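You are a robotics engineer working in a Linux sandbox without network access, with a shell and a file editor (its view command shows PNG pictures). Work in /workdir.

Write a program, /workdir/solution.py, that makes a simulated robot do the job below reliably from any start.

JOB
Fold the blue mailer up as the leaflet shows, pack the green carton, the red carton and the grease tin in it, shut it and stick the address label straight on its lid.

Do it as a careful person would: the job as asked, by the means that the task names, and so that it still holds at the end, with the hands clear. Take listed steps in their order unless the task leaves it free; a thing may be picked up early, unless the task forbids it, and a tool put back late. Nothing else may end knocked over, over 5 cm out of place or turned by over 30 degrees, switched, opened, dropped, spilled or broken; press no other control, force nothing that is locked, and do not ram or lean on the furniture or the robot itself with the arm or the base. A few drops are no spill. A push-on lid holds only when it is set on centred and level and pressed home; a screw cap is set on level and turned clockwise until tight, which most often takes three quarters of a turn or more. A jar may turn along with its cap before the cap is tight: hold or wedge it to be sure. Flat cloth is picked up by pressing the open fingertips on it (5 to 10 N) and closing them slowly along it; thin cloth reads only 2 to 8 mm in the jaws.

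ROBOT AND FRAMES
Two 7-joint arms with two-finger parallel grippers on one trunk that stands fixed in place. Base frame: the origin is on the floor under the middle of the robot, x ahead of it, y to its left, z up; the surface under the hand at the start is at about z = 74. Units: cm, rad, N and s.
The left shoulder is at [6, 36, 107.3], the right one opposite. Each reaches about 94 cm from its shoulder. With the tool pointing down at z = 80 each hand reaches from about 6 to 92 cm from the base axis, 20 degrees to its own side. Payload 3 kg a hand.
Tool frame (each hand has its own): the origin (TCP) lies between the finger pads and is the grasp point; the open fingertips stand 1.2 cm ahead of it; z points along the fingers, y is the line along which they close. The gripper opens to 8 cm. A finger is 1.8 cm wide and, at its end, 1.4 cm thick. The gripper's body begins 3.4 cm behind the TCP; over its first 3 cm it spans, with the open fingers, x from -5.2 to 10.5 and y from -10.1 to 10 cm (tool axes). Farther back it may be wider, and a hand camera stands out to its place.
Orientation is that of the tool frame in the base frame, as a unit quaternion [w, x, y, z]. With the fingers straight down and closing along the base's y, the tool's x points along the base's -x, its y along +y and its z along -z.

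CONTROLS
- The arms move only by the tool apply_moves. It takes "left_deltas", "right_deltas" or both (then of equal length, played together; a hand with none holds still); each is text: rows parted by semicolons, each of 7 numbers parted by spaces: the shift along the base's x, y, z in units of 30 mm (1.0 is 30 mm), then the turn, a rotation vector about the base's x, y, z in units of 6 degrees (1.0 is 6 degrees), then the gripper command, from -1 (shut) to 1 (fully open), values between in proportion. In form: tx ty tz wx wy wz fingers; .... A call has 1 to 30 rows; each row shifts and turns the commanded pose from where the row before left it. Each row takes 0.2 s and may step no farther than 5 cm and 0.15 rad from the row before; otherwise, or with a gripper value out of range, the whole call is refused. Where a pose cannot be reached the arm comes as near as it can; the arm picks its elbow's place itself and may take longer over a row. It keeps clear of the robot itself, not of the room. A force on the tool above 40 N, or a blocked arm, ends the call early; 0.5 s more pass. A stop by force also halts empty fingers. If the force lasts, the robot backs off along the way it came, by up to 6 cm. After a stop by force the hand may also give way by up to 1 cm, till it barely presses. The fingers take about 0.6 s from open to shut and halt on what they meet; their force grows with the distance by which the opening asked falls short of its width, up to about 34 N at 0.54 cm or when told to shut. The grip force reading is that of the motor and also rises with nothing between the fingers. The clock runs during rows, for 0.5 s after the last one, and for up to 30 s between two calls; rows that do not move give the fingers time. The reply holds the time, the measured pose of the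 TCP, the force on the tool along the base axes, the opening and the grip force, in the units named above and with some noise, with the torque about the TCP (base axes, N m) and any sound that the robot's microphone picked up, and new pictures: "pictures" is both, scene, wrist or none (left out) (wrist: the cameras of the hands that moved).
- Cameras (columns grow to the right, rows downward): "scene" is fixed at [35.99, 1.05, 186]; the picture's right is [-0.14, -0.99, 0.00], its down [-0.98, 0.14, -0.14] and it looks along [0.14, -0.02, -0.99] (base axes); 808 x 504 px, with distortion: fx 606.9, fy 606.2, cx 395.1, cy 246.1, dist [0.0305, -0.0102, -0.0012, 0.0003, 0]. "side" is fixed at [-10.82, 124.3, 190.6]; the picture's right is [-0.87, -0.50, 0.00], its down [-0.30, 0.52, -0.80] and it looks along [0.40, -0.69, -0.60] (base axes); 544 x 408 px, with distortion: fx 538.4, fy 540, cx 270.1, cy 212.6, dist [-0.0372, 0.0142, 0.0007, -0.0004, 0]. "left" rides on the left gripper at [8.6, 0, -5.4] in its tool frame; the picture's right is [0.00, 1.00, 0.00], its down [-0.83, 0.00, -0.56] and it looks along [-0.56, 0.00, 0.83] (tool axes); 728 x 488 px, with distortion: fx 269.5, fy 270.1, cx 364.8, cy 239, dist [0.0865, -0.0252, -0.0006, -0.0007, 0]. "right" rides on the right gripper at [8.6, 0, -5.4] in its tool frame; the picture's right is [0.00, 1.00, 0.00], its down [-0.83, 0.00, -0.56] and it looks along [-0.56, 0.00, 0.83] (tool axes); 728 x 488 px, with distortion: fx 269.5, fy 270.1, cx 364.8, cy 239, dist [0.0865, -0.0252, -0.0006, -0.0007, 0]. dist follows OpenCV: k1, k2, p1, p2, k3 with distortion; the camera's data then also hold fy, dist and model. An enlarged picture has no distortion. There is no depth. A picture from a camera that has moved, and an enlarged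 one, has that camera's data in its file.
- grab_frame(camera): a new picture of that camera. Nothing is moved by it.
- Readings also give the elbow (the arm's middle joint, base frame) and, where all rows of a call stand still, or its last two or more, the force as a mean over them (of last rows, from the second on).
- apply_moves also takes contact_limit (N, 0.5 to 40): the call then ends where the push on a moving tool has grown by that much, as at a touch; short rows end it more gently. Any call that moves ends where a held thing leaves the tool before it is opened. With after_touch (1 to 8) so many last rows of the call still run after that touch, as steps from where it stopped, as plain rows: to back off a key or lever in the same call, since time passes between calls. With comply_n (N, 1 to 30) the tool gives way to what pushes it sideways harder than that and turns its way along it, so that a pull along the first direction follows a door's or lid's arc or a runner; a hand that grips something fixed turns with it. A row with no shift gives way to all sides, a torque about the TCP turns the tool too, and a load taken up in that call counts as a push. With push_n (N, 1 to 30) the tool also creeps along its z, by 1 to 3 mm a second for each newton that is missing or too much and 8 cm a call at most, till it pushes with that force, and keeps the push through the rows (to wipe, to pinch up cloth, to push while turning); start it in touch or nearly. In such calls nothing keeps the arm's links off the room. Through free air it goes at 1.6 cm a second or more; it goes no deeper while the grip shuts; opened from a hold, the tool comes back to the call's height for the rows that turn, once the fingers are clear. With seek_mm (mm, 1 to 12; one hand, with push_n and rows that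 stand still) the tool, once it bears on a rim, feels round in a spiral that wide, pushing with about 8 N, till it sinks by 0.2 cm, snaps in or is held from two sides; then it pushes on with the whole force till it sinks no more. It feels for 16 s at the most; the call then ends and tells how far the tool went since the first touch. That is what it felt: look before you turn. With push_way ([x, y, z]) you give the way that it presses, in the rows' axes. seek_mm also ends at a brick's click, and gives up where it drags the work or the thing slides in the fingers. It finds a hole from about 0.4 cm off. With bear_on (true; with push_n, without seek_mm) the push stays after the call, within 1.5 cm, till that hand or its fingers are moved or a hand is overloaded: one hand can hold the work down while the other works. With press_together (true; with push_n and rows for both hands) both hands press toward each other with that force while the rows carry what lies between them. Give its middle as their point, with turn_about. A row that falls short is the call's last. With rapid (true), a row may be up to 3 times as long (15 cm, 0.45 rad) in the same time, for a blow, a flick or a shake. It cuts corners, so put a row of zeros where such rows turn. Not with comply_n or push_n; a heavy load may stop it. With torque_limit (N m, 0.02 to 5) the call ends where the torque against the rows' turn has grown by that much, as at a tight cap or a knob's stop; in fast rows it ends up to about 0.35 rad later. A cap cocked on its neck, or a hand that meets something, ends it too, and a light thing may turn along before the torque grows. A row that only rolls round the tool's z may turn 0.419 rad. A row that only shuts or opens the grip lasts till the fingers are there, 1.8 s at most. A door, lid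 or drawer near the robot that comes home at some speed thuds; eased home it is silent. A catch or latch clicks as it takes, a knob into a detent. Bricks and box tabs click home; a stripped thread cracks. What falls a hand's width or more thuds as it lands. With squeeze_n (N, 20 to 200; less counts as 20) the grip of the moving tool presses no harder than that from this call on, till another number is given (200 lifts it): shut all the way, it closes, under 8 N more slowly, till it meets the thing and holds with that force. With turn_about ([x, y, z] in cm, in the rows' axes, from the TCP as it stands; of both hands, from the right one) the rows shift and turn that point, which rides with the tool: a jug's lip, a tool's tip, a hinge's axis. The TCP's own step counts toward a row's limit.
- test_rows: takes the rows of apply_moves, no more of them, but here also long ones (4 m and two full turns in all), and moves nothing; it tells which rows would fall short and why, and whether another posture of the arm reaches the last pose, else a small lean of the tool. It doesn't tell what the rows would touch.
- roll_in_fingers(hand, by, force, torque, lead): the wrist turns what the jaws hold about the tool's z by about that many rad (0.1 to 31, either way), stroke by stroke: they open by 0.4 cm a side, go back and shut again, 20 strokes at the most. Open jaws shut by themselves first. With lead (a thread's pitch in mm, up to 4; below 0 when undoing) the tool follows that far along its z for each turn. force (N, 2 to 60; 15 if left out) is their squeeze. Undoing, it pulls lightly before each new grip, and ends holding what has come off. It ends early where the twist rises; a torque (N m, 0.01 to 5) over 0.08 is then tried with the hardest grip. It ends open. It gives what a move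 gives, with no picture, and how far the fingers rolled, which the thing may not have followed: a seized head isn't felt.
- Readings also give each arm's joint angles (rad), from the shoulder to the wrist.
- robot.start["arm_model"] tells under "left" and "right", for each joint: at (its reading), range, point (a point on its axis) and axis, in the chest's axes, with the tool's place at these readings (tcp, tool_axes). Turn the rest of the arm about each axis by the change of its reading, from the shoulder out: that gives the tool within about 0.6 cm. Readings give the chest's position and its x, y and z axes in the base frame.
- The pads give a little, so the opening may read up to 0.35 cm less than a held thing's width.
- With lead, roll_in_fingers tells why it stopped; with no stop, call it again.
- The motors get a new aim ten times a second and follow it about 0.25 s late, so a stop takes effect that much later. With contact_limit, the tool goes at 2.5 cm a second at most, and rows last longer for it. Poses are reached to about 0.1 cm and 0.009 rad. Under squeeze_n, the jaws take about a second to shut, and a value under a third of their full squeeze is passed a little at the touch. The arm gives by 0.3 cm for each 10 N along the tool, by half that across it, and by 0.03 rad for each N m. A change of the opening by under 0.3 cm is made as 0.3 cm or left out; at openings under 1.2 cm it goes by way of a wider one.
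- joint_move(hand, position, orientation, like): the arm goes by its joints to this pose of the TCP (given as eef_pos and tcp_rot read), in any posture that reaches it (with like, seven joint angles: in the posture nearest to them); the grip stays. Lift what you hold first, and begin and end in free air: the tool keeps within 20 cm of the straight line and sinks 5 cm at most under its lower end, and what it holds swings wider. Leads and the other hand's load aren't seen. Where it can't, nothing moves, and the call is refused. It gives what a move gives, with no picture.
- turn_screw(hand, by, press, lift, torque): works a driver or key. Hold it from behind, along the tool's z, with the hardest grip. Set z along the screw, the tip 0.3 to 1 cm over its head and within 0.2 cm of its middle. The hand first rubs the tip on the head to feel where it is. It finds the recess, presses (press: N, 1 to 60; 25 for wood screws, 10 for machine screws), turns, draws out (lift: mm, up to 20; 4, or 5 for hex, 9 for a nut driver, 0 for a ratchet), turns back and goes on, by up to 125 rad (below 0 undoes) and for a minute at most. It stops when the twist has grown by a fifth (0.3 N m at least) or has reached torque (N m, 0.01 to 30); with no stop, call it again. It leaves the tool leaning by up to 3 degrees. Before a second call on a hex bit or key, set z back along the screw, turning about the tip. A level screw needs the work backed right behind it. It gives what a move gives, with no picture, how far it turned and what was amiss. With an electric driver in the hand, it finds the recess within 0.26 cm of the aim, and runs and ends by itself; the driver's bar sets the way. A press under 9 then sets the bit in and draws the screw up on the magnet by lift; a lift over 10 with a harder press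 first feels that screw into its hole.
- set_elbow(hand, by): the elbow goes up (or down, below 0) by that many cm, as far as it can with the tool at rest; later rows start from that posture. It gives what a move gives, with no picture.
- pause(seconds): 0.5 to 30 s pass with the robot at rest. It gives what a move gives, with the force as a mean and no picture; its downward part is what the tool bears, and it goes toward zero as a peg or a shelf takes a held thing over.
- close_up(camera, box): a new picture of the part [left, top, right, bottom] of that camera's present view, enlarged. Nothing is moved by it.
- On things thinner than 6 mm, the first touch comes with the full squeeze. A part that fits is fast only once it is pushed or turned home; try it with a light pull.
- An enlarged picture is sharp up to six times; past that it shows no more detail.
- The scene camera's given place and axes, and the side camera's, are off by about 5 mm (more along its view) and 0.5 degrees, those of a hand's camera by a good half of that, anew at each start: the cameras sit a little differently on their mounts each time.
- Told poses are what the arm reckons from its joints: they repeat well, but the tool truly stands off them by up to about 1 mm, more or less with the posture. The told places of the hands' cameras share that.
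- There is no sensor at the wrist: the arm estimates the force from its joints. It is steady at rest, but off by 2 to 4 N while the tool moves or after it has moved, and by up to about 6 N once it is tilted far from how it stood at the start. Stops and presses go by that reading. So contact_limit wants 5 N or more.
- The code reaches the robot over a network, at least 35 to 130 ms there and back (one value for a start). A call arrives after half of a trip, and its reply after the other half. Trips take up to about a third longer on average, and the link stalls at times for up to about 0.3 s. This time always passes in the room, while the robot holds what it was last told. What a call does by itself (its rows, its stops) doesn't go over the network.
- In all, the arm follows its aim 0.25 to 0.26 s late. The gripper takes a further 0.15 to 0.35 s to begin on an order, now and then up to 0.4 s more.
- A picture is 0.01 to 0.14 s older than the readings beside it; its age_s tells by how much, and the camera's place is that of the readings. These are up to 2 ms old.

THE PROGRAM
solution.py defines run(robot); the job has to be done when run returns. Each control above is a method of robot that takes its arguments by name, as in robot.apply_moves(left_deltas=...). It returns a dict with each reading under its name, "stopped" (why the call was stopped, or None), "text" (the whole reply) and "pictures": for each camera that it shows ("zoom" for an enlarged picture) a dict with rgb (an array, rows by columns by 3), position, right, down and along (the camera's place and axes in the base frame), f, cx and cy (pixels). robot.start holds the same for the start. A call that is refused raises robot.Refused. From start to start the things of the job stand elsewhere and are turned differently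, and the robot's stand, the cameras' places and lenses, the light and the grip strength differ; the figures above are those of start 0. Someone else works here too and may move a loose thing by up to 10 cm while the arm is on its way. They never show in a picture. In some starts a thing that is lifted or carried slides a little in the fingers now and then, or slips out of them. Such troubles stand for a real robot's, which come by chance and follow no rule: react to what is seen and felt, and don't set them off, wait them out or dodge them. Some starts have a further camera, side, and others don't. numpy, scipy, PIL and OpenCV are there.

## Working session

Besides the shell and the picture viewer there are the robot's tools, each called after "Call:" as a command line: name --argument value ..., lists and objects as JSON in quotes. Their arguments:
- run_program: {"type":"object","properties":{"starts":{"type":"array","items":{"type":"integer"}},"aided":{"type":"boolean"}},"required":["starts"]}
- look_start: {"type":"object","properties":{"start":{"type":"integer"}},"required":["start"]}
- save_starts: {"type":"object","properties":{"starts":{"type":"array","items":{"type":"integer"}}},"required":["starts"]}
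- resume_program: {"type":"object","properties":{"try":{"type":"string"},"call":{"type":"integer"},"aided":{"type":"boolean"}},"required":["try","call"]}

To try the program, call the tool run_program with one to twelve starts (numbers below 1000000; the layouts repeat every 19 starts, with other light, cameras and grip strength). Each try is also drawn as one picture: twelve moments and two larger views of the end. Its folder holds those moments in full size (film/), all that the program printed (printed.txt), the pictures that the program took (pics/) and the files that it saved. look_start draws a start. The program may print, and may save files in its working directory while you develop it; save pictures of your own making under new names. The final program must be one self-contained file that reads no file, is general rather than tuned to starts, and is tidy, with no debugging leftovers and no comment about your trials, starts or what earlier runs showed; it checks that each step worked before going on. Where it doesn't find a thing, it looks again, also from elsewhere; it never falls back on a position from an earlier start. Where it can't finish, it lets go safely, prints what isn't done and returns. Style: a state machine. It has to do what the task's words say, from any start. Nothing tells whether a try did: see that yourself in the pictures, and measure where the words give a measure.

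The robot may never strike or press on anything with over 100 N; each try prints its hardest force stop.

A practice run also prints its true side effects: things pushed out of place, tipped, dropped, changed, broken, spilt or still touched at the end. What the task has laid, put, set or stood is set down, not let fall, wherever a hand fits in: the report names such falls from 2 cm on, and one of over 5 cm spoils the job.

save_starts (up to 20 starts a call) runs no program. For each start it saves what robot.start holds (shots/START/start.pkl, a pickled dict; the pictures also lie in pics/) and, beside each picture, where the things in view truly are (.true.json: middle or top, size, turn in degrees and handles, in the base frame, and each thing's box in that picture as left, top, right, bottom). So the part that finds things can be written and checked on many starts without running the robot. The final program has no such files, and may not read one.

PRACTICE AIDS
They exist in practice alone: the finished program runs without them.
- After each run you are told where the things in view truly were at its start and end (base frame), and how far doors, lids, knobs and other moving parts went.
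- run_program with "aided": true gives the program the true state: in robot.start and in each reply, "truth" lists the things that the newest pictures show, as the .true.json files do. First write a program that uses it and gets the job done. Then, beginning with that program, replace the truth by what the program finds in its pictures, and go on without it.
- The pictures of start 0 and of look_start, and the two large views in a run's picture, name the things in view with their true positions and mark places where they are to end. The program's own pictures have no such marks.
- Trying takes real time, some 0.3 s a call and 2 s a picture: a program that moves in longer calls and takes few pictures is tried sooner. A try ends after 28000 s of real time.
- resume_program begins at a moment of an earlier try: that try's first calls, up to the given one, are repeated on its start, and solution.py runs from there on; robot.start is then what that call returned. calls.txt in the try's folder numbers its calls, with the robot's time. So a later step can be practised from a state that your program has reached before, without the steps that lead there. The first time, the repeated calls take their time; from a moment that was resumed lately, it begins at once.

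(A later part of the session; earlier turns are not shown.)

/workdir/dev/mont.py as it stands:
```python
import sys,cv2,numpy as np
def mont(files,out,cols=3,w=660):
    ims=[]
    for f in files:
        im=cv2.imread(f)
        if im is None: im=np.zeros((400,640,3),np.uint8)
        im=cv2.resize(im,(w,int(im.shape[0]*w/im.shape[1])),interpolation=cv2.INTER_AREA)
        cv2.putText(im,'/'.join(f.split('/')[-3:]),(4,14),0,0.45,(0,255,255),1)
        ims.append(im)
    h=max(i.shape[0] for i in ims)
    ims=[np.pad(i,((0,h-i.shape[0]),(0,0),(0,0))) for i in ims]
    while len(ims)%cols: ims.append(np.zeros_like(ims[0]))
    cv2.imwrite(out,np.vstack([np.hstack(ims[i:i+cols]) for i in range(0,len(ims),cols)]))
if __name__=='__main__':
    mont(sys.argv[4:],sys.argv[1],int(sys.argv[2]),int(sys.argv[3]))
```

```bash
cd /workdir/dev/f; cat 60_job.py
```

```text
# ---------------------------------------------------------------- the job

LABEL_U = 2.0           # where the leaflet shows the label on the lid
SLOTS = {'green carton': (2.9, 0.65), 'red carton': (-2.9, 0.65), 'grease tin': (0.0, -0.3)}


class Job:
    """The state machine. Each state does one step, checks it and returns the name of the next state."""

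    def __init__(self, robot):
        self.arms = Arms(robot)
        self.eyes = Eyes(self.arms)
        self.mailer = self.bench = None
        self.folds = dict.fromkeys(PANELS, 0.0)
        self.to_pack = list(SLOTS)
        self.side = -1

    # -------- helpers

    def go(self, frame, work=None, aid=None, **options):
        paths = {}
        for hand, path in ((frame.work, work), (frame.aid, aid)):
            if path is not None:
                paths[hand] = [frame.place(pose) for pose in ([path] if isinstance(path, Pose) else path)]
        self.arms.move(paths, **options)

    def look(self, *free):
        """Measures the mailer's place and the named folds anew."""
        self.mailer, self.folds = self.eyes.find_mailer(self.mailer, self.folds, free)

    def stand_back(self, *free):
        self.arms.park()
        self.look(*free)

    def approach(self, side, work=None, aid=None):
        """Brings the hands to their hovers, makes sure that the mailer is still there, and gives its frame."""
        before = self.mailer
        self.go(before.facing(side), work, aid, **FAST)
        self.look()
        if self.mailer.offset_from(before) > 1.0:
            raise Trouble('the mailer has been moved')
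        return self.mailer.facing(side)

    def take_front_wall(self, side, u, lean, height=5.5):
        grip = wall_grip(self.folds['front'], u, lean, height)
        frame = self.approach(side, aid=self.round_the_lid(grip) + [grip.shifted(0, -1, 9, jaws=4)])
        self.go(frame, aid=[grip.shifted(0, -0.4, 3, jaws=4), grip.shifted(0, -0.4, jaws=4, rows=3),
                            grip.using(4), grip.using(0, 5)])
        return frame, grip

    def leave_front_wall(self, frame, grip, work=None):
        self.go(frame, aid=grip.using(3.5))
        clear = grip.shifted(*(-3 * grip.R[:, 2]), jaws=3.5, rows=3)
        self.go(frame, work, [clear.shifted(0, -0.5), grip.shifted(-2, -2, 9, jaws=3.5)]
                + self.round_the_lid(grip))

    def round_the_lid(self, grip):
        return [grip.shifted(-10, -5, 15, jaws=4)] if self.folds['back'] > 60 else []

    def carry(self, frame, grip, goal, lift):
        """Takes the mailer by its front wall to the goal, its back edge trailing on the table."""
        self.go(frame, aid=grip.shifted(dz=lift, rows=4), holding=True)
        self.go(goal, aid=[grip.shifted(dz=lift), grip.shifted(dz=0.5, rows=3), grip.using(0, 4)],
                step=2, turn=3.4, holding=True)
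        self.mailer = goal

    def bring_to(self, goal, u, lean, lift):
        frame, grip = self.take_front_wall(goal.side, u, lean)
        self.carry(frame, grip, goal, lift)
        self.leave_front_wall(goal, grip)
        self.stand_back('front', 'back')

    # -------- states

    def survey(self):
        self.mailer, self.bench = self.eyes.survey()
        return 'overhang'

    def overhang(self):
        """Pushes the blank by its side flaps till the front wall stands out over the table's edge."""
        frame = self.mailer.facing(self.near_side())
        need = frame.to_base((6.5, -HALF_DEPTH - WALL, 0))[0] - self.bench.edge + 3.2
        if need < 0.8:
            return 'front_wall'
        touches = [tips_at((16.6, 7.95, 0.17), tool(0, -18), 0), tips_at((-16.6, 7.95, 0), tool(180), 0)]
        frame = self.approach(1, *[touch.shifted(dz=10) for touch in touches])
        du, dv = self.bench.push_for(frame, need)
        self.go(frame, *[ease_down(touch, 0.15) for touch in touches])
        ways = []
        for hand, touch in zip((frame.work, frame.aid), touches):
            level = frame.from_base(self.arms.pose(hand).p)[2] + 0.07
            start = touch.shifted(0, 0, level - touch.p[2], rows=2)
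            end = start.shifted(du, dv - 0.7)
            ways.append([start, start.shifted(dv=-0.7), end.using(0, int(need / 0.35) + 3),
                         end.shifted(0, 0.6, 0.3), end.shifted(0, 0.6, 10)])
        self.go(frame, *ways)
        self.mailer = Frame(*frame.to_base((du, dv, 0))[:2], frame.yaw)
        self.stand_back()
        return 'overhang'

    def near_side(self):
        return 1 if self.mailer.yaw < -90 else -1

    def front_wall(self):
        hover, down, up = hold_down(-2.5, 1.9, 90, 22)
        fold, back = front_wall_path(self.folds['front'])
        frame = self.approach(self.near_side(), tips_at((6.5, -16, 12), tool(-90, 17), 0), hover)
        self.go(frame, aid=down)
        self.go(frame, fold)
        self.arms.wait(15)
        self.go(frame, back)
        self.go(frame, [tips_at((14, -10.5, 12), tool(-75, 10), 0), tips_at((20, -3, 18), tool(-45), 0)], up)
        self.folds['front'] = 87.0
        self.stand_back('front')
        return 'square_up' if self.folds['front'] > 80 else 'front_wall'

    def square_up(self):
        """Sets the blank square, where the back wall can be worked on."""
        goal = self.bench.place_for('back wall', self.near_side())
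        if self.mailer.offset_from(goal) < 2.0:
            return 'back_wall'
        self.bring_to(goal, -3, 0, 3.5)
        return 'square_up'

    def back_wall(self):
        """Starts the back crease by swinging the floor up, then folds the wall over by the lid."""
        frame, grip = self.take_front_wall(1, -6.5, 20)
        other = frame.facing(-1)
        hover, down, up = hold_down(-6.5, 9.3, 90, 22, jaws=3)
        self.go(other, aid=hover, **FAST)
        self.go(other, aid=down)
        self.go(frame, aid=floor_raised(grip, (5, 12, 20, 30, 40, 50, 60, 70, 77, 83)), holding=True)
        self.arms.wait(10)
        self.go(frame, aid=floor_raised(grip, (72, 60, 50, 44)))
        self.go(other, aid=up + [tips_at((-20, 18, 25), tool(180), 0)])
        self.go(frame, aid=floor_raised(grip, (35, 25, 15, 5, 0)))
        self.folds['back'] = 45.0
        self.go(frame, [tips_at((8, 27, 24), tool(0, 12), 0), behind_tuck(36, 5, gap=1), behind_tuck(42, 5, 3)])
        self.leave_front_wall(frame, grip)
        hover, down, up = hold_down(-20.5, 0, 180, 10, depth=0.6)
        self.go(frame, aid=[hover] + down)
        self.go(frame, [behind_tuck(angle, np.interp(angle, (42, 90), (5, 3.6)))
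                        for angle in (50, 60, 70, 85, 95, 105, 115, 125, 132, 137)])
        self.arms.wait(15)
        self.go(frame, [behind_tuck(angle) for angle in (125, 110, 95, 80, 70, 62)]
                + [tips_at((6, 17, 28), tool(0, 12), 0)])
        self.go(frame, tips_at((24, 10, 28), tool(0), 0), up)
        self.folds['back'] = 74.0
        self.stand_back('front', 'back', 'lid')
        return 'side_wall'

    def side_wall(self):
        """Folds the ears of one end in, and rolls its side wall over them till the tabs click home."""
        end, first = END[self.side], self.side < 0
        goal = self.bench.place_for(end + ' wall', self.side)
        frame, grip = self.take_front_wall(self.side, -5.5, 15)
        self.carry(frame, grip, goal, 1.5)
        self.look('back')
        frame = self.mailer.facing(self.side)
        grip = frame.take(goal.place(grip))
        self.fold_ears(frame, self.folds['back'] if first else 90.0)
        self.raise_side(frame, grip, first)
        clicks = self.arms.clicks
        self.lock_side(frame)
        if first:
            self.go(frame, aid=tips_at((-20, 8, 21), tool(180), 0))
        else:
            self.leave_front_wall(frame, grip)
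        self.folds.update({'front': 89.5, 'back': 89.5, end + ' outer': 89.6, end + ' top': 92.5,
                           end + ' inner': 87.0, end + ' front ear': 89.5, end + ' back ear': 89.5})
        self.stand_back('lid')
        if self.arms.clicks == clicks:
            raise Trouble('the side wall did not click home')
        self.side = -self.side
        return 'side_wall' if first else 'centre'

    def fold_ears(self, frame, back):
        end = END[frame.side]
        start = on_back_ear(0, back, 3, gap=1.2)
        self.go(frame, [start.shifted(7, 0, 12, rows=1), start.shifted(4, 0, 2, rows=1), start])
        self.go(frame, [on_back_ear(ear, back) for ear in (0, 20, 35, 50, 65, 90, 110, 125, 140, 146)])
        self.arms.wait(5)
        last = on_back_ear(72, back)
        self.go(frame, [on_back_ear(110, back), on_back_ear(90, back), last, last.shifted(1, -4, 8, R=tool(-90))])
        self.folds[end + ' back ear'] = 85.0
        start = on_front_ear(-12, 3, gap=0.8)
        self.go(frame, [start.shifted(dz=7, rows=1), start]
                + [on_front_ear(ear) for ear in (-12, 0, 20, 40, 60, 80, 100, 120, 140)])
        self.arms.wait(5)
        last = on_front_ear(65)
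        self.go(frame, [on_front_ear(110), on_front_ear(85), last, last.shifted(1, 0, 12)])
        self.folds[end + ' front ear'] = 82.0
        self.look('back', end + ' back ear', end + ' front ear')

    def raise_side(self, frame, grip, first):
        """Lifts the mailer so that a finger gets under the side flap, which it then folds up and over."""
        def lifted(share, rows=2):
            up = max(share, 0)
            tilt = rot_x(12 * up * first) @ rot_y(-4 * up)
            return grip.turned(tilt, grip.p).shifted(dz=(7 if first else 4.6) * share, rows=rows)

        self.go(frame, under_side(28).shifted(dz=12), [lifted(0.3, 3), lifted(1, 5)])
        self.go(frame, [under_side(26), under_side(23.5, 5)])
        self.go(frame, [under_side(u, 3) for u in (23.3, 22.9, 22.4, 22.0)],
                [lifted(share) for share in (0.6, 0.3, 0.1, -0.02)])
        self.go(frame, [on_inner_wall(*leg) for leg in (
            (32, 14, 28, 4.8), (42, 14, 25, 4.8), (52, 14, 25, 4.8), (65, 14, 25, 4.8), (78, 14, 20, 4.7),
            (90, 15, 15, 4.5))])
        self.go(frame, on_inner_wall(90, 20, 15, 4.5, 5.4, 5))
        self.go(frame, [on_inner_wall(90, roll_in, 15, 4.7, 5.4) for roll_in in (35, 50, 65, 80)])
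        if first:
            self.leave_front_wall(frame, grip)
            start = behind_far_wing(self.folds['back'] - 8, 2, gap=2)
            self.go(frame, aid=[start.shifted(-7, -12, 6), start.shifted(-7, 0, 2), start]
                    + [behind_far_wing(back) for back in (70, 80, 88, 90)])

    def lock_side(self, frame):
        """Sinks the jaws astride the wall, shuts them on it and rocks them till both tabs are home."""
        self.go(frame, [astride_side(10.6, 6.2, 15, 5.4), astride_side(10.4, 4.5, 12, 5.4),
                        astride_side(10.3, 3.1, 0, 5.4, rows=4)])
        self.go(frame, [astride_side(10.1, 3.2, 0, jaws) for jaws in (4.6, 3.8, 3.0, 2.2)])
        self.go(frame, astride_side(10, 3.2, 0, 0, 1.6))
        for roll in (3, 5, 7, 9):
            self.go(frame, astride_side(10, 3.2, roll, 0, 1.0))
            if self.arms.opening(frame.work) < 1.0:
                break
        self.go(frame, [astride_side(10, 3.2, -roll, 0, (0.92 + 2.2 * sin(roll)) / cos(roll))
                        for roll in (0, 5, 10, 15)])
        self.go(frame, astride_side(10, 3.2, -15, 3.2, 1.5))
        self.go(frame, [tips_at((9.5, 0, 4.5), tool(-90), 4.5, 3), tips_at((10, -2, 14), tool(-90), 4.5),
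                        tips_at((20, -6, 22), tool(-70), 4.5)])

    def centre(self):
        goal = self.bench.place_for('packing', 1)
        if self.mailer.offset_from(goal) < 2.5:
            return 'pack'
        self.bring_to(goal, -5.5, 15, 1.5)
        return 'centre'

    def pack(self):
        """Lays the cartons side by side on the floor and the tin on them."""
        name = self.to_pack[0]
        off_centre, depth = (0.0, 0.95) if name == 'grease tin' else (0.95, 0.85)
        self.pick(name, off_centre, depth)
        frame = self.mailer.facing(-1)
        u, v = SLOTS[name]
        low = tips_at((-u, v - off_centre, 2.6), tool(-90), 4.3)
        self.go(frame, [low.shifted(20 + u, -9, 9), low.shifted(0, -4, 9), low.shifted(dz=7.4)], holding=True)
        self.look()
        frame = self.mailer.facing(-1)
        self.go(frame, [low.shifted(dz=7.4), low.shifted(dz=1), low.using(4.3, 4)], holding=True)
        self.go(frame, low.using(5.6, 4))
        self.go(frame, [low.shifted(dz=3, jaws=5.6, rows=3), low.shifted(dz=6.4, jaws=5.6),
                        low.shifted(0, -6, 11, jaws=5.6), low.shifted(20 + u, -9, 14, jaws=5.6)])
        self.stand_back()
        self.to_pack.pop(0)
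        return 'pack' if self.to_pack else 'wing'

    def pick(self, name, off_centre, depth):
        def grasp(thing):
            R = rot_z(wrap(thing.yaw, -110, 180)) @ DOWN
            return tips_at(thing.top - rise(depth) + R[:, 0] * off_centre, R, 6.2)

        pose = grasp(self.eyes.find_good(name, self.mailer, self.folds))
        for height in (14, 6):
            self.arms.move({'left': [pose.shifted(dz=height)]}, **FAST)
            pose = grasp(self.eyes.find_good(name, self.mailer, self.folds))
        self.arms.move({'left': [pose.shifted(dz=6), pose.shifted(dz=2), pose.using(6.2, 4), pose.using(4.3, 5)]})
        self.arms.move({'left': [pose.shifted(dz=2, jaws=4.3, rows=3), pose.shifted(dz=9, jaws=4.3)]}, holding=True)
        if self.arms.opening('left') < 4.55:
            raise Trouble(f'the {name} is not in the jaws')

    def anchor(self, side):
        """The aid hand holds the mailer by its front wall, coming and going in front of the wings."""
        grip = wall_grip(89.5, -5, 0, 5.7)
        way = [grip.shifted(*shift, jaws=3.4) for shift in ((-12, -7, 14), (0, -5, 6), (0, -0.5, 3.5))]
        frame = self.approach(side, aid=way[:2])
        self.go(frame, aid=[way[2], grip.shifted(dv=-0.5, jaws=3.4, rows=4), grip.using(3.4, 2), grip.using(0, 5)])
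        return frame, [grip.using(3.4, 4)] + [grip.shifted(*shift, jaws=3.4) for shift in (
            (0, -0.8, 0), (0, -0.8, 3.5), (0, -7, 5), (-12, -7, 14))]

    def wing(self):
        """Folds a wing of the lid so far that it springs back to just inside the side wall."""
        side = 1 if self.folds['right wing'] < 90 else -1
        name = END[side] + ' wing'
        frame, leave = self.anchor(side)
        now = self.folds[name] - 8 * (self.folds[name] > 20)
        start = on_wing(now, 3, gap=1)
        self.go(frame, [start.shifted(7, 0, 8, rows=1), start.shifted(4, 0, 2, rows=1), start], step=4)
        self.go(frame, [on_wing(angle) for angle in (0, 10, 20, 30, 45, 60, 75, 90, 105, 120, 140, 150, 160)
                        if angle >= now - 5])
        self.arms.wait(8)
        last = on_wing(80)
        self.go(frame, [on_wing(135), on_wing(110), last, last.shifted(4, -2, 8, R=tool(-90))])
        self.go(frame, aid=leave)
        self.folds[name] = 93.0
        self.stand_back('lid', name)
        return 'wing' if min(self.folds['left wing'], self.folds['right wing']) < 90 else 'crease_tuck'

    def crease_tuck(self):
        """Starts the tuck flap's crease in the jaws, so that the flap leans forward."""
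        frame, leave = self.anchor(-1)
        self.go(frame, [tips_at((16, 3, 29), tool(-30), 4), tuck_pinch(0, 4, 1, off=5), tuck_pinch(0, 4, 3),
                        tuck_pinch(0, 0, 5)])
        self.go(frame, [tuck_pinch(angle) for angle in (8, 16, 24, 32, 40, 50)])
        self.arms.wait(3)
        self.go(frame, [tuck_pinch(40), tuck_pinch(28), tuck_pinch(25, 4, 4), tuck_pinch(25, 4, 2, off=4)])
        self.go(frame, aid=leave)
        self.folds['tuck'] = 25.0
        self.stand_back('lid', 'tuck')
        return 'shut'

    def shut(self):
        """Folds the tuck flap down against the lid and, holding both so, swings the lid shut."""
        frame = self.approach(-1, [on_tuck_edge(25, 1, above=9).shifted(du=10), on_tuck_edge(25, 1, above=5)])
        self.go(frame, [on_tuck_edge(25, 2, above=1), on_tuck_edge(25, 3, above=0.2)]
                + [on_tuck_edge(tuck) for tuck in (30, 38, 46, 58, 70, 82)])
        self.go(frame, [astride_ridge(4, tuck, -5.2 * cos(tuck + 3.5), slack=slack)
                        for tuck, slack in ((100, 0.8), (115, 0.6), (128, 0.4), (140, 0.2))]
                + [astride_ridge(3, 142, 4.3)])
        self.folds.update(lid=3.0, tuck=142.0)
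        for legs in (((7, 142, 4), (12, 142, 9), (18, 142, 15), (26, 142, 23)),
                     ((35, 140, 30), (43, 134, 26), (50, 128, 21), (58, 122, 15))):
            self.look()
            frame = self.mailer.facing(-1)
            self.go(frame, [astride_ridge(lid, tuck, 4.3 * cos(lid - tilt), tilt) for lid, tuck, tilt in legs])
            self.folds.update(lid=legs[-1][0] - 4.0, tuck=legs[-1][1] + 2.0)
        self.look()
        frame = self.mailer.facing(-1)
        self.go(frame, [astride_ridge(lid, tuck, 4.3 * cos(lid - tilt), tilt)
                        for lid, tuck, tilt in ((63, 118, 11), (68, 114, 7), (72, 110, 3))])
        peek(self, 'left')
        self.go(frame, [on_lid(73, 5.5), on_lid(74, 6.5)])
        peek(self, 'left')
        self.go(frame, [on_lid(80, 6.5), on_lid(85, 6.5), on_lid(91, 6.5)])
        peek(self, 'left')
        self.go(frame, [on_lid(91, 6.5).shifted(dz=1), on_lid(91, 6.5).shifted(dz=9)])
        peek(self, 'left')
        self.folds.update(lid=80.0, tuck=100.0)
        self.stand_back('lid')
        self.press_lid()
        return 'take_label'

    def press_lid(self):
        touch = tips_at((-LABEL_U, -4.1, RIM), tool(-90), 8)
        frame = self.approach(-1, touch.shifted(dz=9))
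        self.go(frame, [touch.shifted(dz=4), touch.shifted(dz=0.4, rows=6), touch.shifted(dz=-1.0, rows=5)])
        self.arms.wait(3)
        self.go(frame, [touch.shifted(dz=0.4, rows=4), touch.shifted(dz=9)])
        self.folds.update(lid=90.0, tuck=90.0)
        self.stand_back('lid')

    def take_label(self):
        """Pinches the label by the end that stands out from its feeder, and peels it off."""
        feeder = self.eyes.find_label()
        self.go(feeder, [tips_at((0, 4, 17), tool(0, -35), 3), tips_at((0, 2, 16), rot_x(32) @ tool(0, -35), 3),
                         label_pinch(0, -4.6, 11, 58, 3, 1), label_pinch(0, -4.8, 8, 58, 3, 2),
                         label_pinch(0, -4.5, 6.5, 58, 3, 2)], **FAST)
        feeder = self.eyes.find_label()
        self.go(feeder, [label_pinch(0, v, z, 58, jaws, rows) for v, z, jaws, rows in (
            (-4.5, 6.5, 3, 1), (-3.4, 6.5, 3, 4), (-3.2, 7.3, 2.2, 4), (-2.7, 8.1, 1.6, 4), (-2.2, 8.8, 1.3, 4))])
        self.go(feeder, label_pinch(0, -2.2, 8.8, 58, 0, 5))
        self.go(feeder, [label_pinch(0, -1.4, 11, 58, 0, 6), label_pinch(0, 2, 16, 58, 0, 8)], holding=True)
        return 'stick_label'

    def stick_label(self):
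        """Lays the label's free end on the lid, pins it there, lets go of the other end and dabs it down."""
        def pinch(v, z, jaws=0.0, rows=3):
            return label_pinch(LABEL_U, v, z, 35, jaws, rows)

        pin = tips_at((LABEL_U, 2.8, RIM), tool(90, 30), 2.4, corner=(0.85, 0, TIP))
        frame = self.approach(1, [label_pinch(LABEL_U, -3, 18, 58, 0, 1), pinch(-3, 15, rows=1)])
        self.eyes.find_held_label(frame)
        self.go(frame, [pinch(-0.9, 12.5), pinch(-0.9, 11.2, rows=5)],
                [tips_at((-12, 8, 22), tool(135), 2.4), pin.shifted(0, 3.2, 7)])
        self.go(frame, [pinch(-1.55, 10, rows=4), pinch(-1.85, 9.1, rows=4), pinch(-2.0, 8.4, rows=4)])
        self.go(frame, aid=[pin.shifted(dz=1, rows=3), pin.shifted(dz=0.2, rows=3), pin.shifted(dz=-0.35, rows=6)])
        self.go(frame, pinch(-2.0, 8.4, 1.5, 5))
        self.go(frame, [pinch(v, z, 1.5) for v, z in ((-2.5, 8.4), (-3.2, 8.4), (-4.2, 8.4), (-6, 8.6))])
        self.go(frame, [pinch(-9, 14, 1.5), tips_at((16, -6, 22), tool(0), 1.5)],
                [pin.shifted(dz=1, rows=3), pin.shifted(dz=7)])
        self.stand_back()
        dabs = [tips_at((-LABEL_U, v, RIM), tool(-90), 2.2) for v in (3, 0, -3)]
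        frame = self.approach(-1, dabs[0].shifted(dz=7))
        self.go(frame, [dab.shifted(dz=dz, rows=rows) for dab in dabs
                        for dz, rows in ((2, 2), (0.35, 3), (-0.25, 4), (0.35, 3), (2, 2))])
        self.press_lid()
        return 'done'


def run(robot):
    job = Job(robot)
    state, visits = 'survey', Counter()
    while state != 'done':
        visits[state] += 1
        state = getattr(job, state)()
```

```bash
cd /workdir/dev/f; cat 90_dev.py 91_truth.py x1.py; cat ../mk.sh ../lg.sh ../last.sh ../looks.py
```

```text
# ================= dev only
import sys, json, time, traceback
np.set_printoptions(precision=2, suppress=True, linewidth=200)
LOG = open('log.txt', 'w')
REC = open('looks.jsonl', 'w')
def log(*a):
    print(*a, file=LOG); LOG.flush()
def where():
    f = sys._getframe(); n = []
    while f:
        if f.f_code.co_name in Job.__dict__ and f.f_code.co_name not in ('go',): n.append('%s:%d' % (f.f_code.co_name, f.f_lineno))
        f = f.f_back
    return '<'.join(n)
TR = {}; ALL = {}; NC = [0]; PICS = []
def absorb(r):
    for t in r.get('truth') or []: TR[t['name']] = t; ALL[t['name']] = t
_call = Arms.call
def call(self, control, **k):
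    try: r = _call(self, control, **k)
    except Trouble as e:
        log('REFUSED', e); NC[0] += 1; raise
    NC[0] += 1
    if control in ('grab_frame', 'close_up'):
        absorb(r); PICS.append((NC[0], k['camera'], control == 'close_up')); return r
    hs = [h for h in HANDS if h + '_deltas' in k or k.get('hand') == h]
    ex = [l for l in r['text'].split('\n') if not l.startswith(('left_', 'right_', 'chest', 'clock', 'stopped', 'stops so far')) and 'joints allow' not in l and l.strip()]
    log('#%d t=%.0f %s' % (NC[0], r['clock'], where().split('<')[0] if control == 'apply_moves' else control),
        *['| %s e%.2f F%d,%d,%d o%.2f el%d,%d' % (h[0], np.linalg.norm(vec(*r[h + '_eef_pos']) - self.aim[h].p), *np.round(r[h + '_force']), r[h + '_opening'], *r[h + '_elbow'][:2]) for h in hs],
        (r['stopped'] or '')[:95], *[e[-150:] for e in ex])
    return r
Arms.call = call
_str = Arms.straighten
def straighten(self, hand):
    j = vec(*self.now[hand + '_joint angles']); _str(self, hand); log('   straighten', hand, j, vec(*self.now[hand + '_joint angles']))
Arms.straighten = straighten
NAMES = {'front': 'front wall', 'back': 'back wall', 'lid': 'lid', 'tuck': 'tuck flap'}
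for e in END.values():
    NAMES.update({e + ' outer': e + ' outer wall', e + ' top': e + ' wall top', e + ' inner': e + ' inner wall', e + ' front ear': e + ' front ear', e + ' back ear': e + ' back ear', e + ' wing': e + ' lid wing'})
SHORT = {n: ''.join(w[0].upper() if w in ('left', 'right', 'front', 'back') else w[0] if w != 'ear' else '' for w in n.split()) if n not in ('lid', 'tuck') else n for n in NAMES}
PIV = {'front': (0, -5.66), 'back': (0, 5.66), 'lid': (0, 12.59), 'tuck': (0, 23.53)}
for sg, e in END.items():
    PIV.update({e + ' outer': (9.83 * sg, 0), e + ' top': (16.73 * sg, 0), e + ' inner': (17.41 * sg, 0), e + ' front ear': (9.48 * sg, -9.19), e + ' back ear': (9.48 * sg, 9.19), e + ' wing': (8.7 * sg, 17.9)})
def true_state(folds):
    got = {n: TR['blue mailer ' + m]['now'] for n, m in NAMES.items() if 'blue mailer ' + m in TR}
    full = dict(folds, **got); P = []; Q = []; W = []
    m = TR.get('blue mailer')
    if m: P.append((0, 0)); Q.append(m['centre'][:2]); W.append(1)
    for n in got:
        chain = []; p = PANELS[n].parent
        while p != 'floor': chain.append(p); p = PANELS[p].parent
        w = 1 if all(c in got for c in chain) else .15
        if n in ('tuck', 'left wing', 'right wing') and w < 1: continue
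        P.append(on_panel(n, full, *PIV[n], .15)[:2]); Q.append(TR['blue mailer ' + NAMES[n]]['pivot'][:2]); W.append(w)
    if not P: return None, got
    P, Q, W = np.array(P, float), np.array(Q, float), np.array(W)[:, None]
    pm, qm = (P * W).sum(0) / W.sum(), (Q * W).sum(0) / W.sum(); a, c = (P - pm) * W, Q - qm
    s_, c_ = (a[:, 0] * c[:, 1] - a[:, 1] * c[:, 0]).sum(), (a * c).sum()
    if m: s_ += 30 * sin(m['yaw']); c_ += 30 * cos(m['yaw'])
    if 'lid' in got: ax = TR['blue mailer lid']['axis']; s_ += 60 * ax[1]; c_ += 60 * ax[0]
    yaw = np.degrees(np.arctan2(s_, c_)); o = qm - rot_z(yaw)[:2, :2] @ pm
    return Frame(o[0], o[1], yaw), got
def fr(F): return F and [round(float(v), 2) for v in (F.x, F.y, F.yaw)]
def record(kind, **k):
    REC.write(json.dumps(dict(kind=kind, where=where(), pics=list(PICS), truth=TR, **k)) + '\n'); REC.flush()
def fresh(): TR.clear(); PICS.clear()
def show(got): return ' '.join('%s=%.0f' % (SHORT[n], v) for n, v in got.items() if abs(v) > .9)
EDGES={0:28.5,1:25.5,2:38,3:24,4:29.5,5:29,6:43.5,7:34,8:40,9:29,10:40,11:25.5,12:39.5,13:39.5,14:34.5,15:39,16:34,17:34.5,18:40}
CENTRES=[(46.0,2.7),(43.3,-1),(50.7,-6.4),(35.5,7.5),(41.6,-3.1),(46.9,9.5),(56.3,16.5),(51,11.7),(56.4,8.1),(46,3.1),(56.6,-2.1),(38,4.2),(55.1,-4.8),(52.3,-2),(51.8,-2.1),(58.1,-3),(47.3,5.5),(46.3,6.4),(51.8,-6.1)]
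def tframe(n): t = ALL[n]; return Frame(*t['centre'][:2], t['yaw'])
class TrueEyes(Eyes):
    def survey(self):
        absorb(self.arms.now); flat = dict.fromkeys(PANELS, 0.0); PICS.extend((0, c, False) for c in ('scene',) + HANDS)
        self.arms.park(); self.view('scene'); M, _ = true_state(flat); self.views_of(M, flat)
        self.arms.move({h: [Pose(vec(M.x + 14, M.y + 20 * s, 100), tool(0), None)] for h, s in zip(HANDS, (1, -1))}, **FAST)
        for h in HANDS: self.view(h)
        self.arms.park()
        lay = int(np.argmin([np.hypot(M.x - x, M.y - y) for x, y in CENTRES])); L = tframe('address label')
        record('survey', true=fr(M), layout=lay); log('layout', lay, fr(M))
        if 'order board' in ALL: B = tframe('order board')
        else: B = tframe('red carton')
        return M, Bench(EDGES[lay], Block(B, 6, 12.5), Block(Frame(*L.to_base((0, 4.3, 0))[:2], L.yaw), 6, 5.9))
    def find_mailer(self, frame, folds, free):
        fresh(); self.views_of(frame, folds); M, got = true_state(folds)
        record('mailer', prior=fr(frame), folds=folds, free=free, true=fr(M), got=got)
        log('      LOOK', where(), fr(M), 'd=%.2f' % (M.offset_from(frame) if M else -1), show(got))
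        return M or frame, dict(folds, **{n: got[n] for n in free if n in got})
    def find_good(self, name, frame, folds):
        fresh(); t = ALL[name]; self.close_view(vec(*t['centre']), 16); self.view('left'); t = ALL[name]
        record('good', name=name); log('      GOOD', name, t['centre'], t['yaw'], t['tilt'])
        return Thing(vec(*t['centre']) + rise(.8), 0 if name == 'grease tin' else t['yaw'])
    def find_label(self):
        fresh(); self.close_view(vec(*ALL['address label']['centre']), 10); self.view('right'); record('label')
        return tframe('address label')
    def find_held_label(self, frame):
        fresh(); self.close_view(frame.to_base((2, 2, 16)), 10); self.view('left'); self.view('right'); record('held')
        t = TR.get('address label'); log('      HELD', t and (frame.from_base(t['centre']), t['yaw'], t['tilt']))
def dev_run(robot, job, state):
    visits = Counter()
    try:
        while state != 'done' and state != STOP:
            visits[state] += 1; log('== %s' % state)
            if visits[state] > 4: raise Trouble('loop')
            state = getattr(job, state)()
        fresh(); job.eyes.views_of(job.mailer, job.folds); M, got = true_state(job.folds); t = TR.get('address label'); record('end')
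        log('END', fr(M), show(got), t and (M.from_base(t['centre']), wrap(t['yaw'] - M.yaw), t['tilt']))
    except Exception as e:
        log('FAILED', state, repr(e), traceback.format_exc()[-400:] if not isinstance(e, Trouble) else '')
        fresh(); job.eyes.views_of(job.mailer, job.folds); M, got = true_state(job.folds); log('      AT', fr(M), show(got))
        print('FAILED', state, str(e)[:80])
STOP = None
def run(robot):
    job = Job(robot); job.eyes = TrueEyes(job.arms); dev_run(robot, job, 'survey')
def resumed(robot, M, folds={}, edge=None, like=None):
    st = dict(robot.start); r = robot.grab_frame(camera='scene'); absorb(r); st['pictures'] = r['pictures']
    class R:
        start = st
        def __getattr__(s, k): return getattr(robot, k)
    job = Job(R()); job.eyes = TrueEyes(job.arms); job.mailer = Frame(*M); job.folds.update(folds)
    for h in HANDS:
        if st[h + '_grip_force'] > 12: job.arms.aim[h] = job.arms.aim[h]._replace(jaws=0)
    if edge:
        job.bench = Bench(edge, Block(tframe('order board'), 6, 12.5), Block(tframe('label feeder'), 6, 5.9))
    return job
def peek(job, cam, tag=''):
    fresh(); job.eyes.view(cam); M, got = true_state(job.folds); log('      >>', tag, fr(M), ' '.join('%s=%.1f' % (SHORT[n], v) for n, v in got.items() if abs(v) > .9))
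BOXED = {'front': 89.5, 'back': 89.5}
for e in END.values(): BOXED.update({e + ' outer': 89.6, e + ' top': 92.5, e + ' inner': 87.0, e + ' front ear': 89.5, e + ' back ear': 89.5})
def run(robot):
    job = resumed(robot, (56.4, -.1, -90), dict(BOXED, tuck=25, **{'left wing': 93, 'right wing': 94})); 
    job.arms.move({'right': [PARK['right']]}); job.eyes.view('right')
    dev_run(robot, job, 'shut')
#!/bin/bash
cd /workdir/dev/f; cat [0-6]*.py "$@" > /workdir/solution.py; python3 -m py_compile /workdir/solution.py
#!/bin/bash
# condensed log: looks, states, unusual moves
grep -v '^#[0-9]* t=[0-9.]* [a-z_:0-9]* \(| [lr] e0\.[0-2][0-9] F-\?[0-5],-\?[0-5],-\?[0-5] o[0-9.]* el[-0-9,]* \)*$' ${1:-$(dev/last.sh)}/log.txt | cut -c1-${2:-190}
#!/bin/bash
ls -d /workdir/runs/* | tail -1
import json,glob,os,re,cv2,numpy as np
def looks(run):
    calls=[l.split() for l in open(run+'/calls.txt')]
    n=[int(c[0]) for c in calls if c[3] in('grab_frame','close_up')]
    files=sorted(f for f in glob.glob(run+'/pics/*.png') if not os.path.basename(f).startswith('000'))
    F=dict(zip(n,files)); out=[]
    for l in open(run+'/looks.jsonl'):
        d=json.loads(l); d['files']=[(F[k] if k else run+'/pics/000_%s.png'%c,c) for k,c,z in d['pics'] if k==0 or k in F]; out.append(d)
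    return out
def picture(f):
    p=json.load(open(f[:-4]+'.json')); p['rgb']=cv2.imread(f)[:,:,::-1].copy(); return p
if __name__=='__main__':
    import sys
    for i,d in enumerate(looks(sys.argv[1])):
        if len(sys.argv)<3 or re.search(sys.argv[2],d['where']): print(i,d['kind'],re.sub(r'look:\d+<','',d['where']),*[os.path.basename(f) for f,c in d['files']])
```

```bash
cd /workdir; ls runs | tail -12; dev/lg.sh runs/088_start19 230 | tail -40; ls runs/088_start19 runs/088_start19/pics; ls start0 start0/pics; ls v | head -50
```

```text
083_start21
083_start22
083_start25
083_start28
084_start0
085_start19
085_start22
085_start25
085_start32
086_start19
087_start19
088_start19
== shut
      LOOK look:631<approach:641<shut:917 [56.39, -0.1, -90.0] d=0.01 B=89 tuck=25 Rt=83 Ri=96 RB=90 Rw=94 Lt=81 Li=98 Lw=93
      LOOK look:631<shut:926 [56.66, -0.2, -90.0] d=0.29 F=90 B=91 lid=3 tuck=140 Rt=83 Ri=96 Rw=94 Lt=81 Li=98 Lw=93
      LOOK look:631<shut:926 [56.53, -0.24, -89.68] d=0.20 F=90 B=91 lid=21 tuck=143 Rt=83 Ri=96 Rw=94 Lt=81 Li=98 Lw=93
      LOOK look:631<shut:930 [55.97, -0.28, -89.37] d=0.62 F=90 B=91 lid=51 tuck=128 Rt=83 Ri=96 Rw=94 Lt=81 Li=98 Lw=93
#20 t=586 shut:932 | l e0.38 F2,0,8 o4.72 el23,24 
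      >>  [55.42, -0.35, -89.34] F=89.4 B=91.1 lid=62.5 tuck=120.7 Rt=83.1 Ri=96.3 Rw=94.2 Lt=81.3 Li=98.0 Lw=93.2
      >>  [54.77, -0.28, -89.37] F=89.3 B=91.1 lid=66.3 tuck=105.2 Rt=83.1 Ri=96.3 Rw=94.2 Lt=81.3 Li=98.0 Lw=93.2
      >>  [54.81, -0.27, -89.39] F=89.3 B=91.1 lid=88.0 tuck=91.7 Rt=83.1 Ri=96.3 RF=89.5 Rw=94.2 Lt=81.3 Lw=93.2
      >>  [54.78, -0.28, -89.37] F=89.3 B=91.0 lid=46.8 tuck=83.2 Rt=83.1 Ri=96.3 Rw=94.2 Lt=81.3 Li=98.0 Lw=93.2
      LOOK look:631<stand_back:635<shut:942 [54.79, -0.27, -89.35] d=1.18 Ro=90 Rt=83 RB=90 Rw=94 Lt=81 Lw=93
      LOOK look:631<approach:641<press_lid:948<shut:943 [54.78, -0.26, -89.32] d=0.01 F=89 lid=47 tuck=83 Ro=90 Rt=83 Ri=96 RF=90 Rw=94 Lt=81 Lw=93
      LOOK look:631<stand_back:635<press_lid:953<shut:943 [58.2, -0.3, -88.87] d=3.50 Ro=90 Rt=83 RF=90 Rw=94 Lt=81 Lw=93
== take_label
== stick_label
      LOOK look:631<approach:641<stick_label:974 [58.52, 3.1, -91.04] d=3.79 F=89 lid=50 tuck=83 Ro=90 Rt=83 Ri=96 RF=90 RB=90 Rw=94 Lw=93
FAILED stick_label Trouble('the mailer has been moved') 
      AT [58.52, 3.1, -91.04] F=89 lid=50 tuck=83 Ro=90 Rt=83 Ri=96 RF=90 RB=90 Rw=94 Lw=93
runs/088_start19:
calls.txt
film
film.png
log.txt
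looks.jsonl
pics
printed.txt
solution.py

runs/088_start19/pics:
318_scene.json
318_scene.png
320_right.json
320_right.png
322_zoom.json
322_zoom.png
323_left.json
323_left.png
324_right.json
324_right.png
327_zoom.json
327_zoom.png
328_left.json
328_left.png
329_right.json
329_right.png
331_zoom.json
331_zoom.png
332_left.json
332_left.png
333_right.json
333_right.png
335_zoom.json
335_zoom.png
336_left.json
336_left.png
337_right.json
337_right.png
339_left.json
339_left.png
341_left.json
341_left.png
343_left.json
343_left.png
345_left.json
345_left.png
348_zoom.json
348_zoom.png
349_left.json
349_left.png
350_right.json
350_right.png
352_zoom.json
352_zoom.png
353_left.json
353_left.png
354_right.json
354_right.png
359_zoom.json
359_zoom.png
360_left.json
360_left.png
361_right.json
361_right.png
362_zoom.json
362_zoom.png
363_right.json
363_right.png
365_zoom.json
365_zoom.png
366_right.json
366_right.png
372_zoom.json
372_zoom.png
373_left.json
373_left.png
374_right.json
374_right.png
375_zoom.json
375_zoom.png
376_left.json
376_left.png
377_right.json
377_right.png
start0:
pics

start0/pics:
000_left.json
000_left.png
000_right.json
000_right.png
000_scene.json
000_scene.png
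000_side.json
000_side.png
b_right.png
b_zoom0.png
b_zoom1.png
b_zoom2.png
b_zoom3.png
b_zoom4.png
blank.png
m1.png
m2.png
```

```bash
cd /workdir; python3 dev/mont.py v/m1.png 3 620 runs/088_start19/pics/{339_left,341_left,343_left,345_left,348_zoom,350_right}.png; ls /workdir /workdir/dev | head -150 | tr '\n' ' '
```

```text
/workdir: __pycache__ dev pics runs shots solution.py start0 v  /workdir/dev: b.sh c1.py d1.py d2.py e1.py e10.py e11.py e12.py e13.py e14.py e15.py e16.py e17.py e18.py e19.py e2.py e20.py e21.py e22.py e23.py e24.py e25.py e26.py e27.py e28.py e29.py e3.py e30.py e31.py e32.py e33.py e34.py e35.py e36.py e37.py e38.py e39.py e4.py e40.py e5.py e6.py e7.py e8.py e9.py f fake.py geo.py geo1.py k1.py k2.py k3.py k4.py kin.py last.sh lay.py layouts.py lg.sh lh.sh lib.py looks.py mk.sh mont.py p1.py p2.py p3.py p4.py p5.py p6.py plan.py st.py vis.py 
```

View /workdir/v/m1.png

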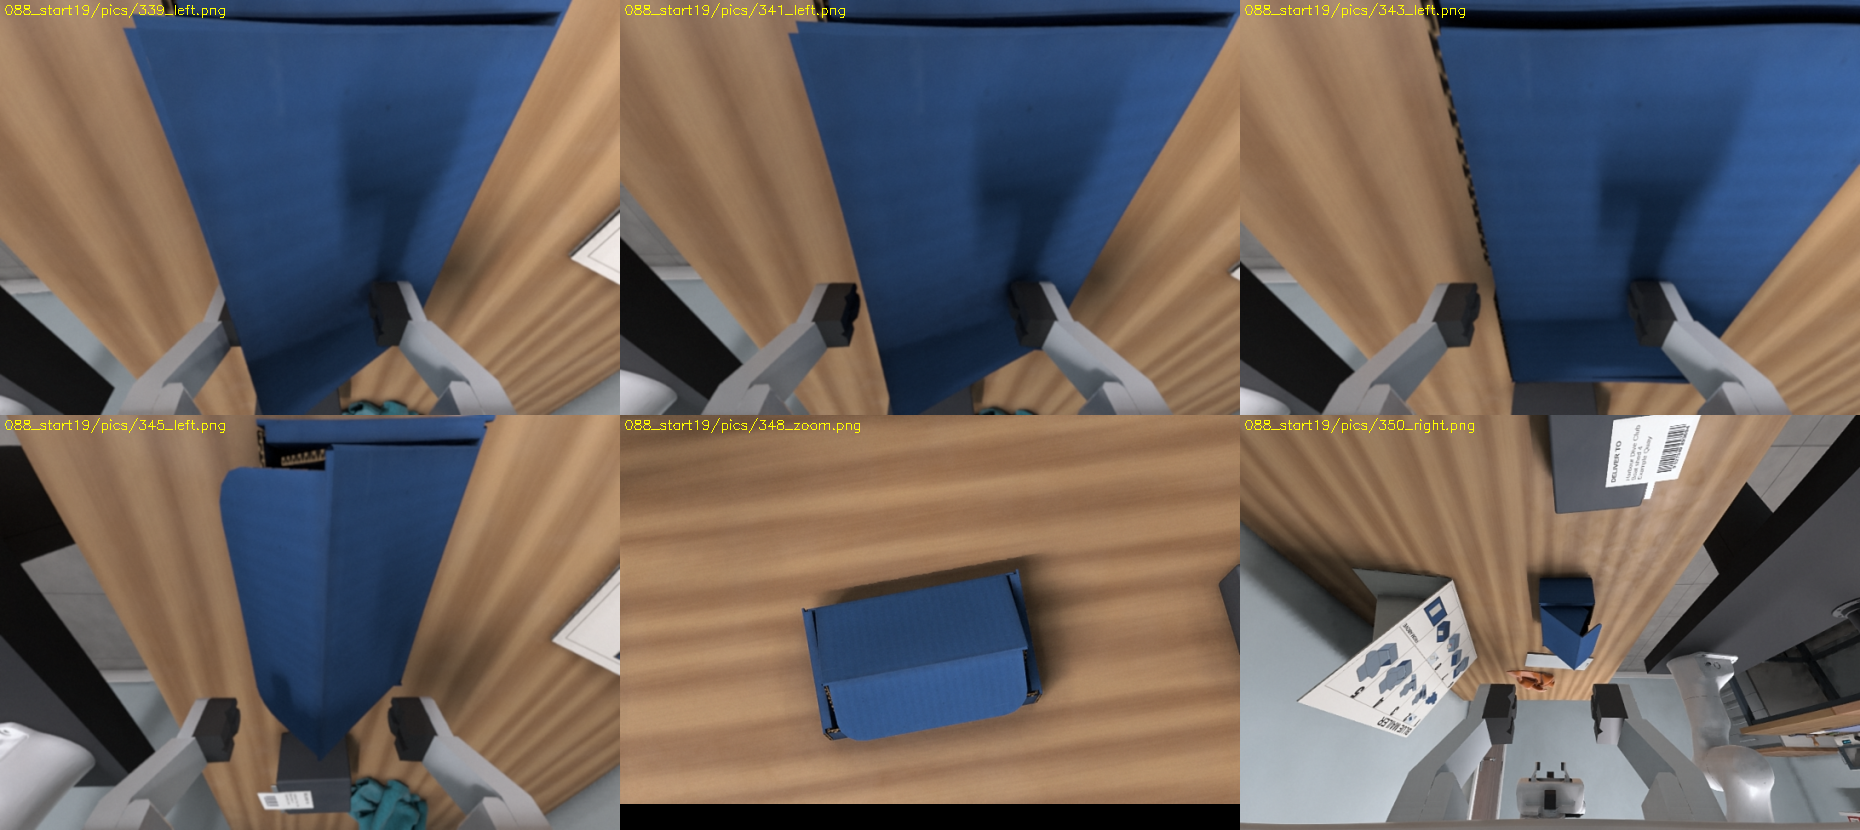

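```bash
cd /workdir; for r in 068 069 070 071 072; do echo "=== $r"; d=$(ls -d runs/${r}_*); cat $d/printed.txt | cut -c1-260 | tail -32; done 2>/dev/null | head -150
```

```text
=== 068
=== 069
=== 070
=== 071
=== 072
```

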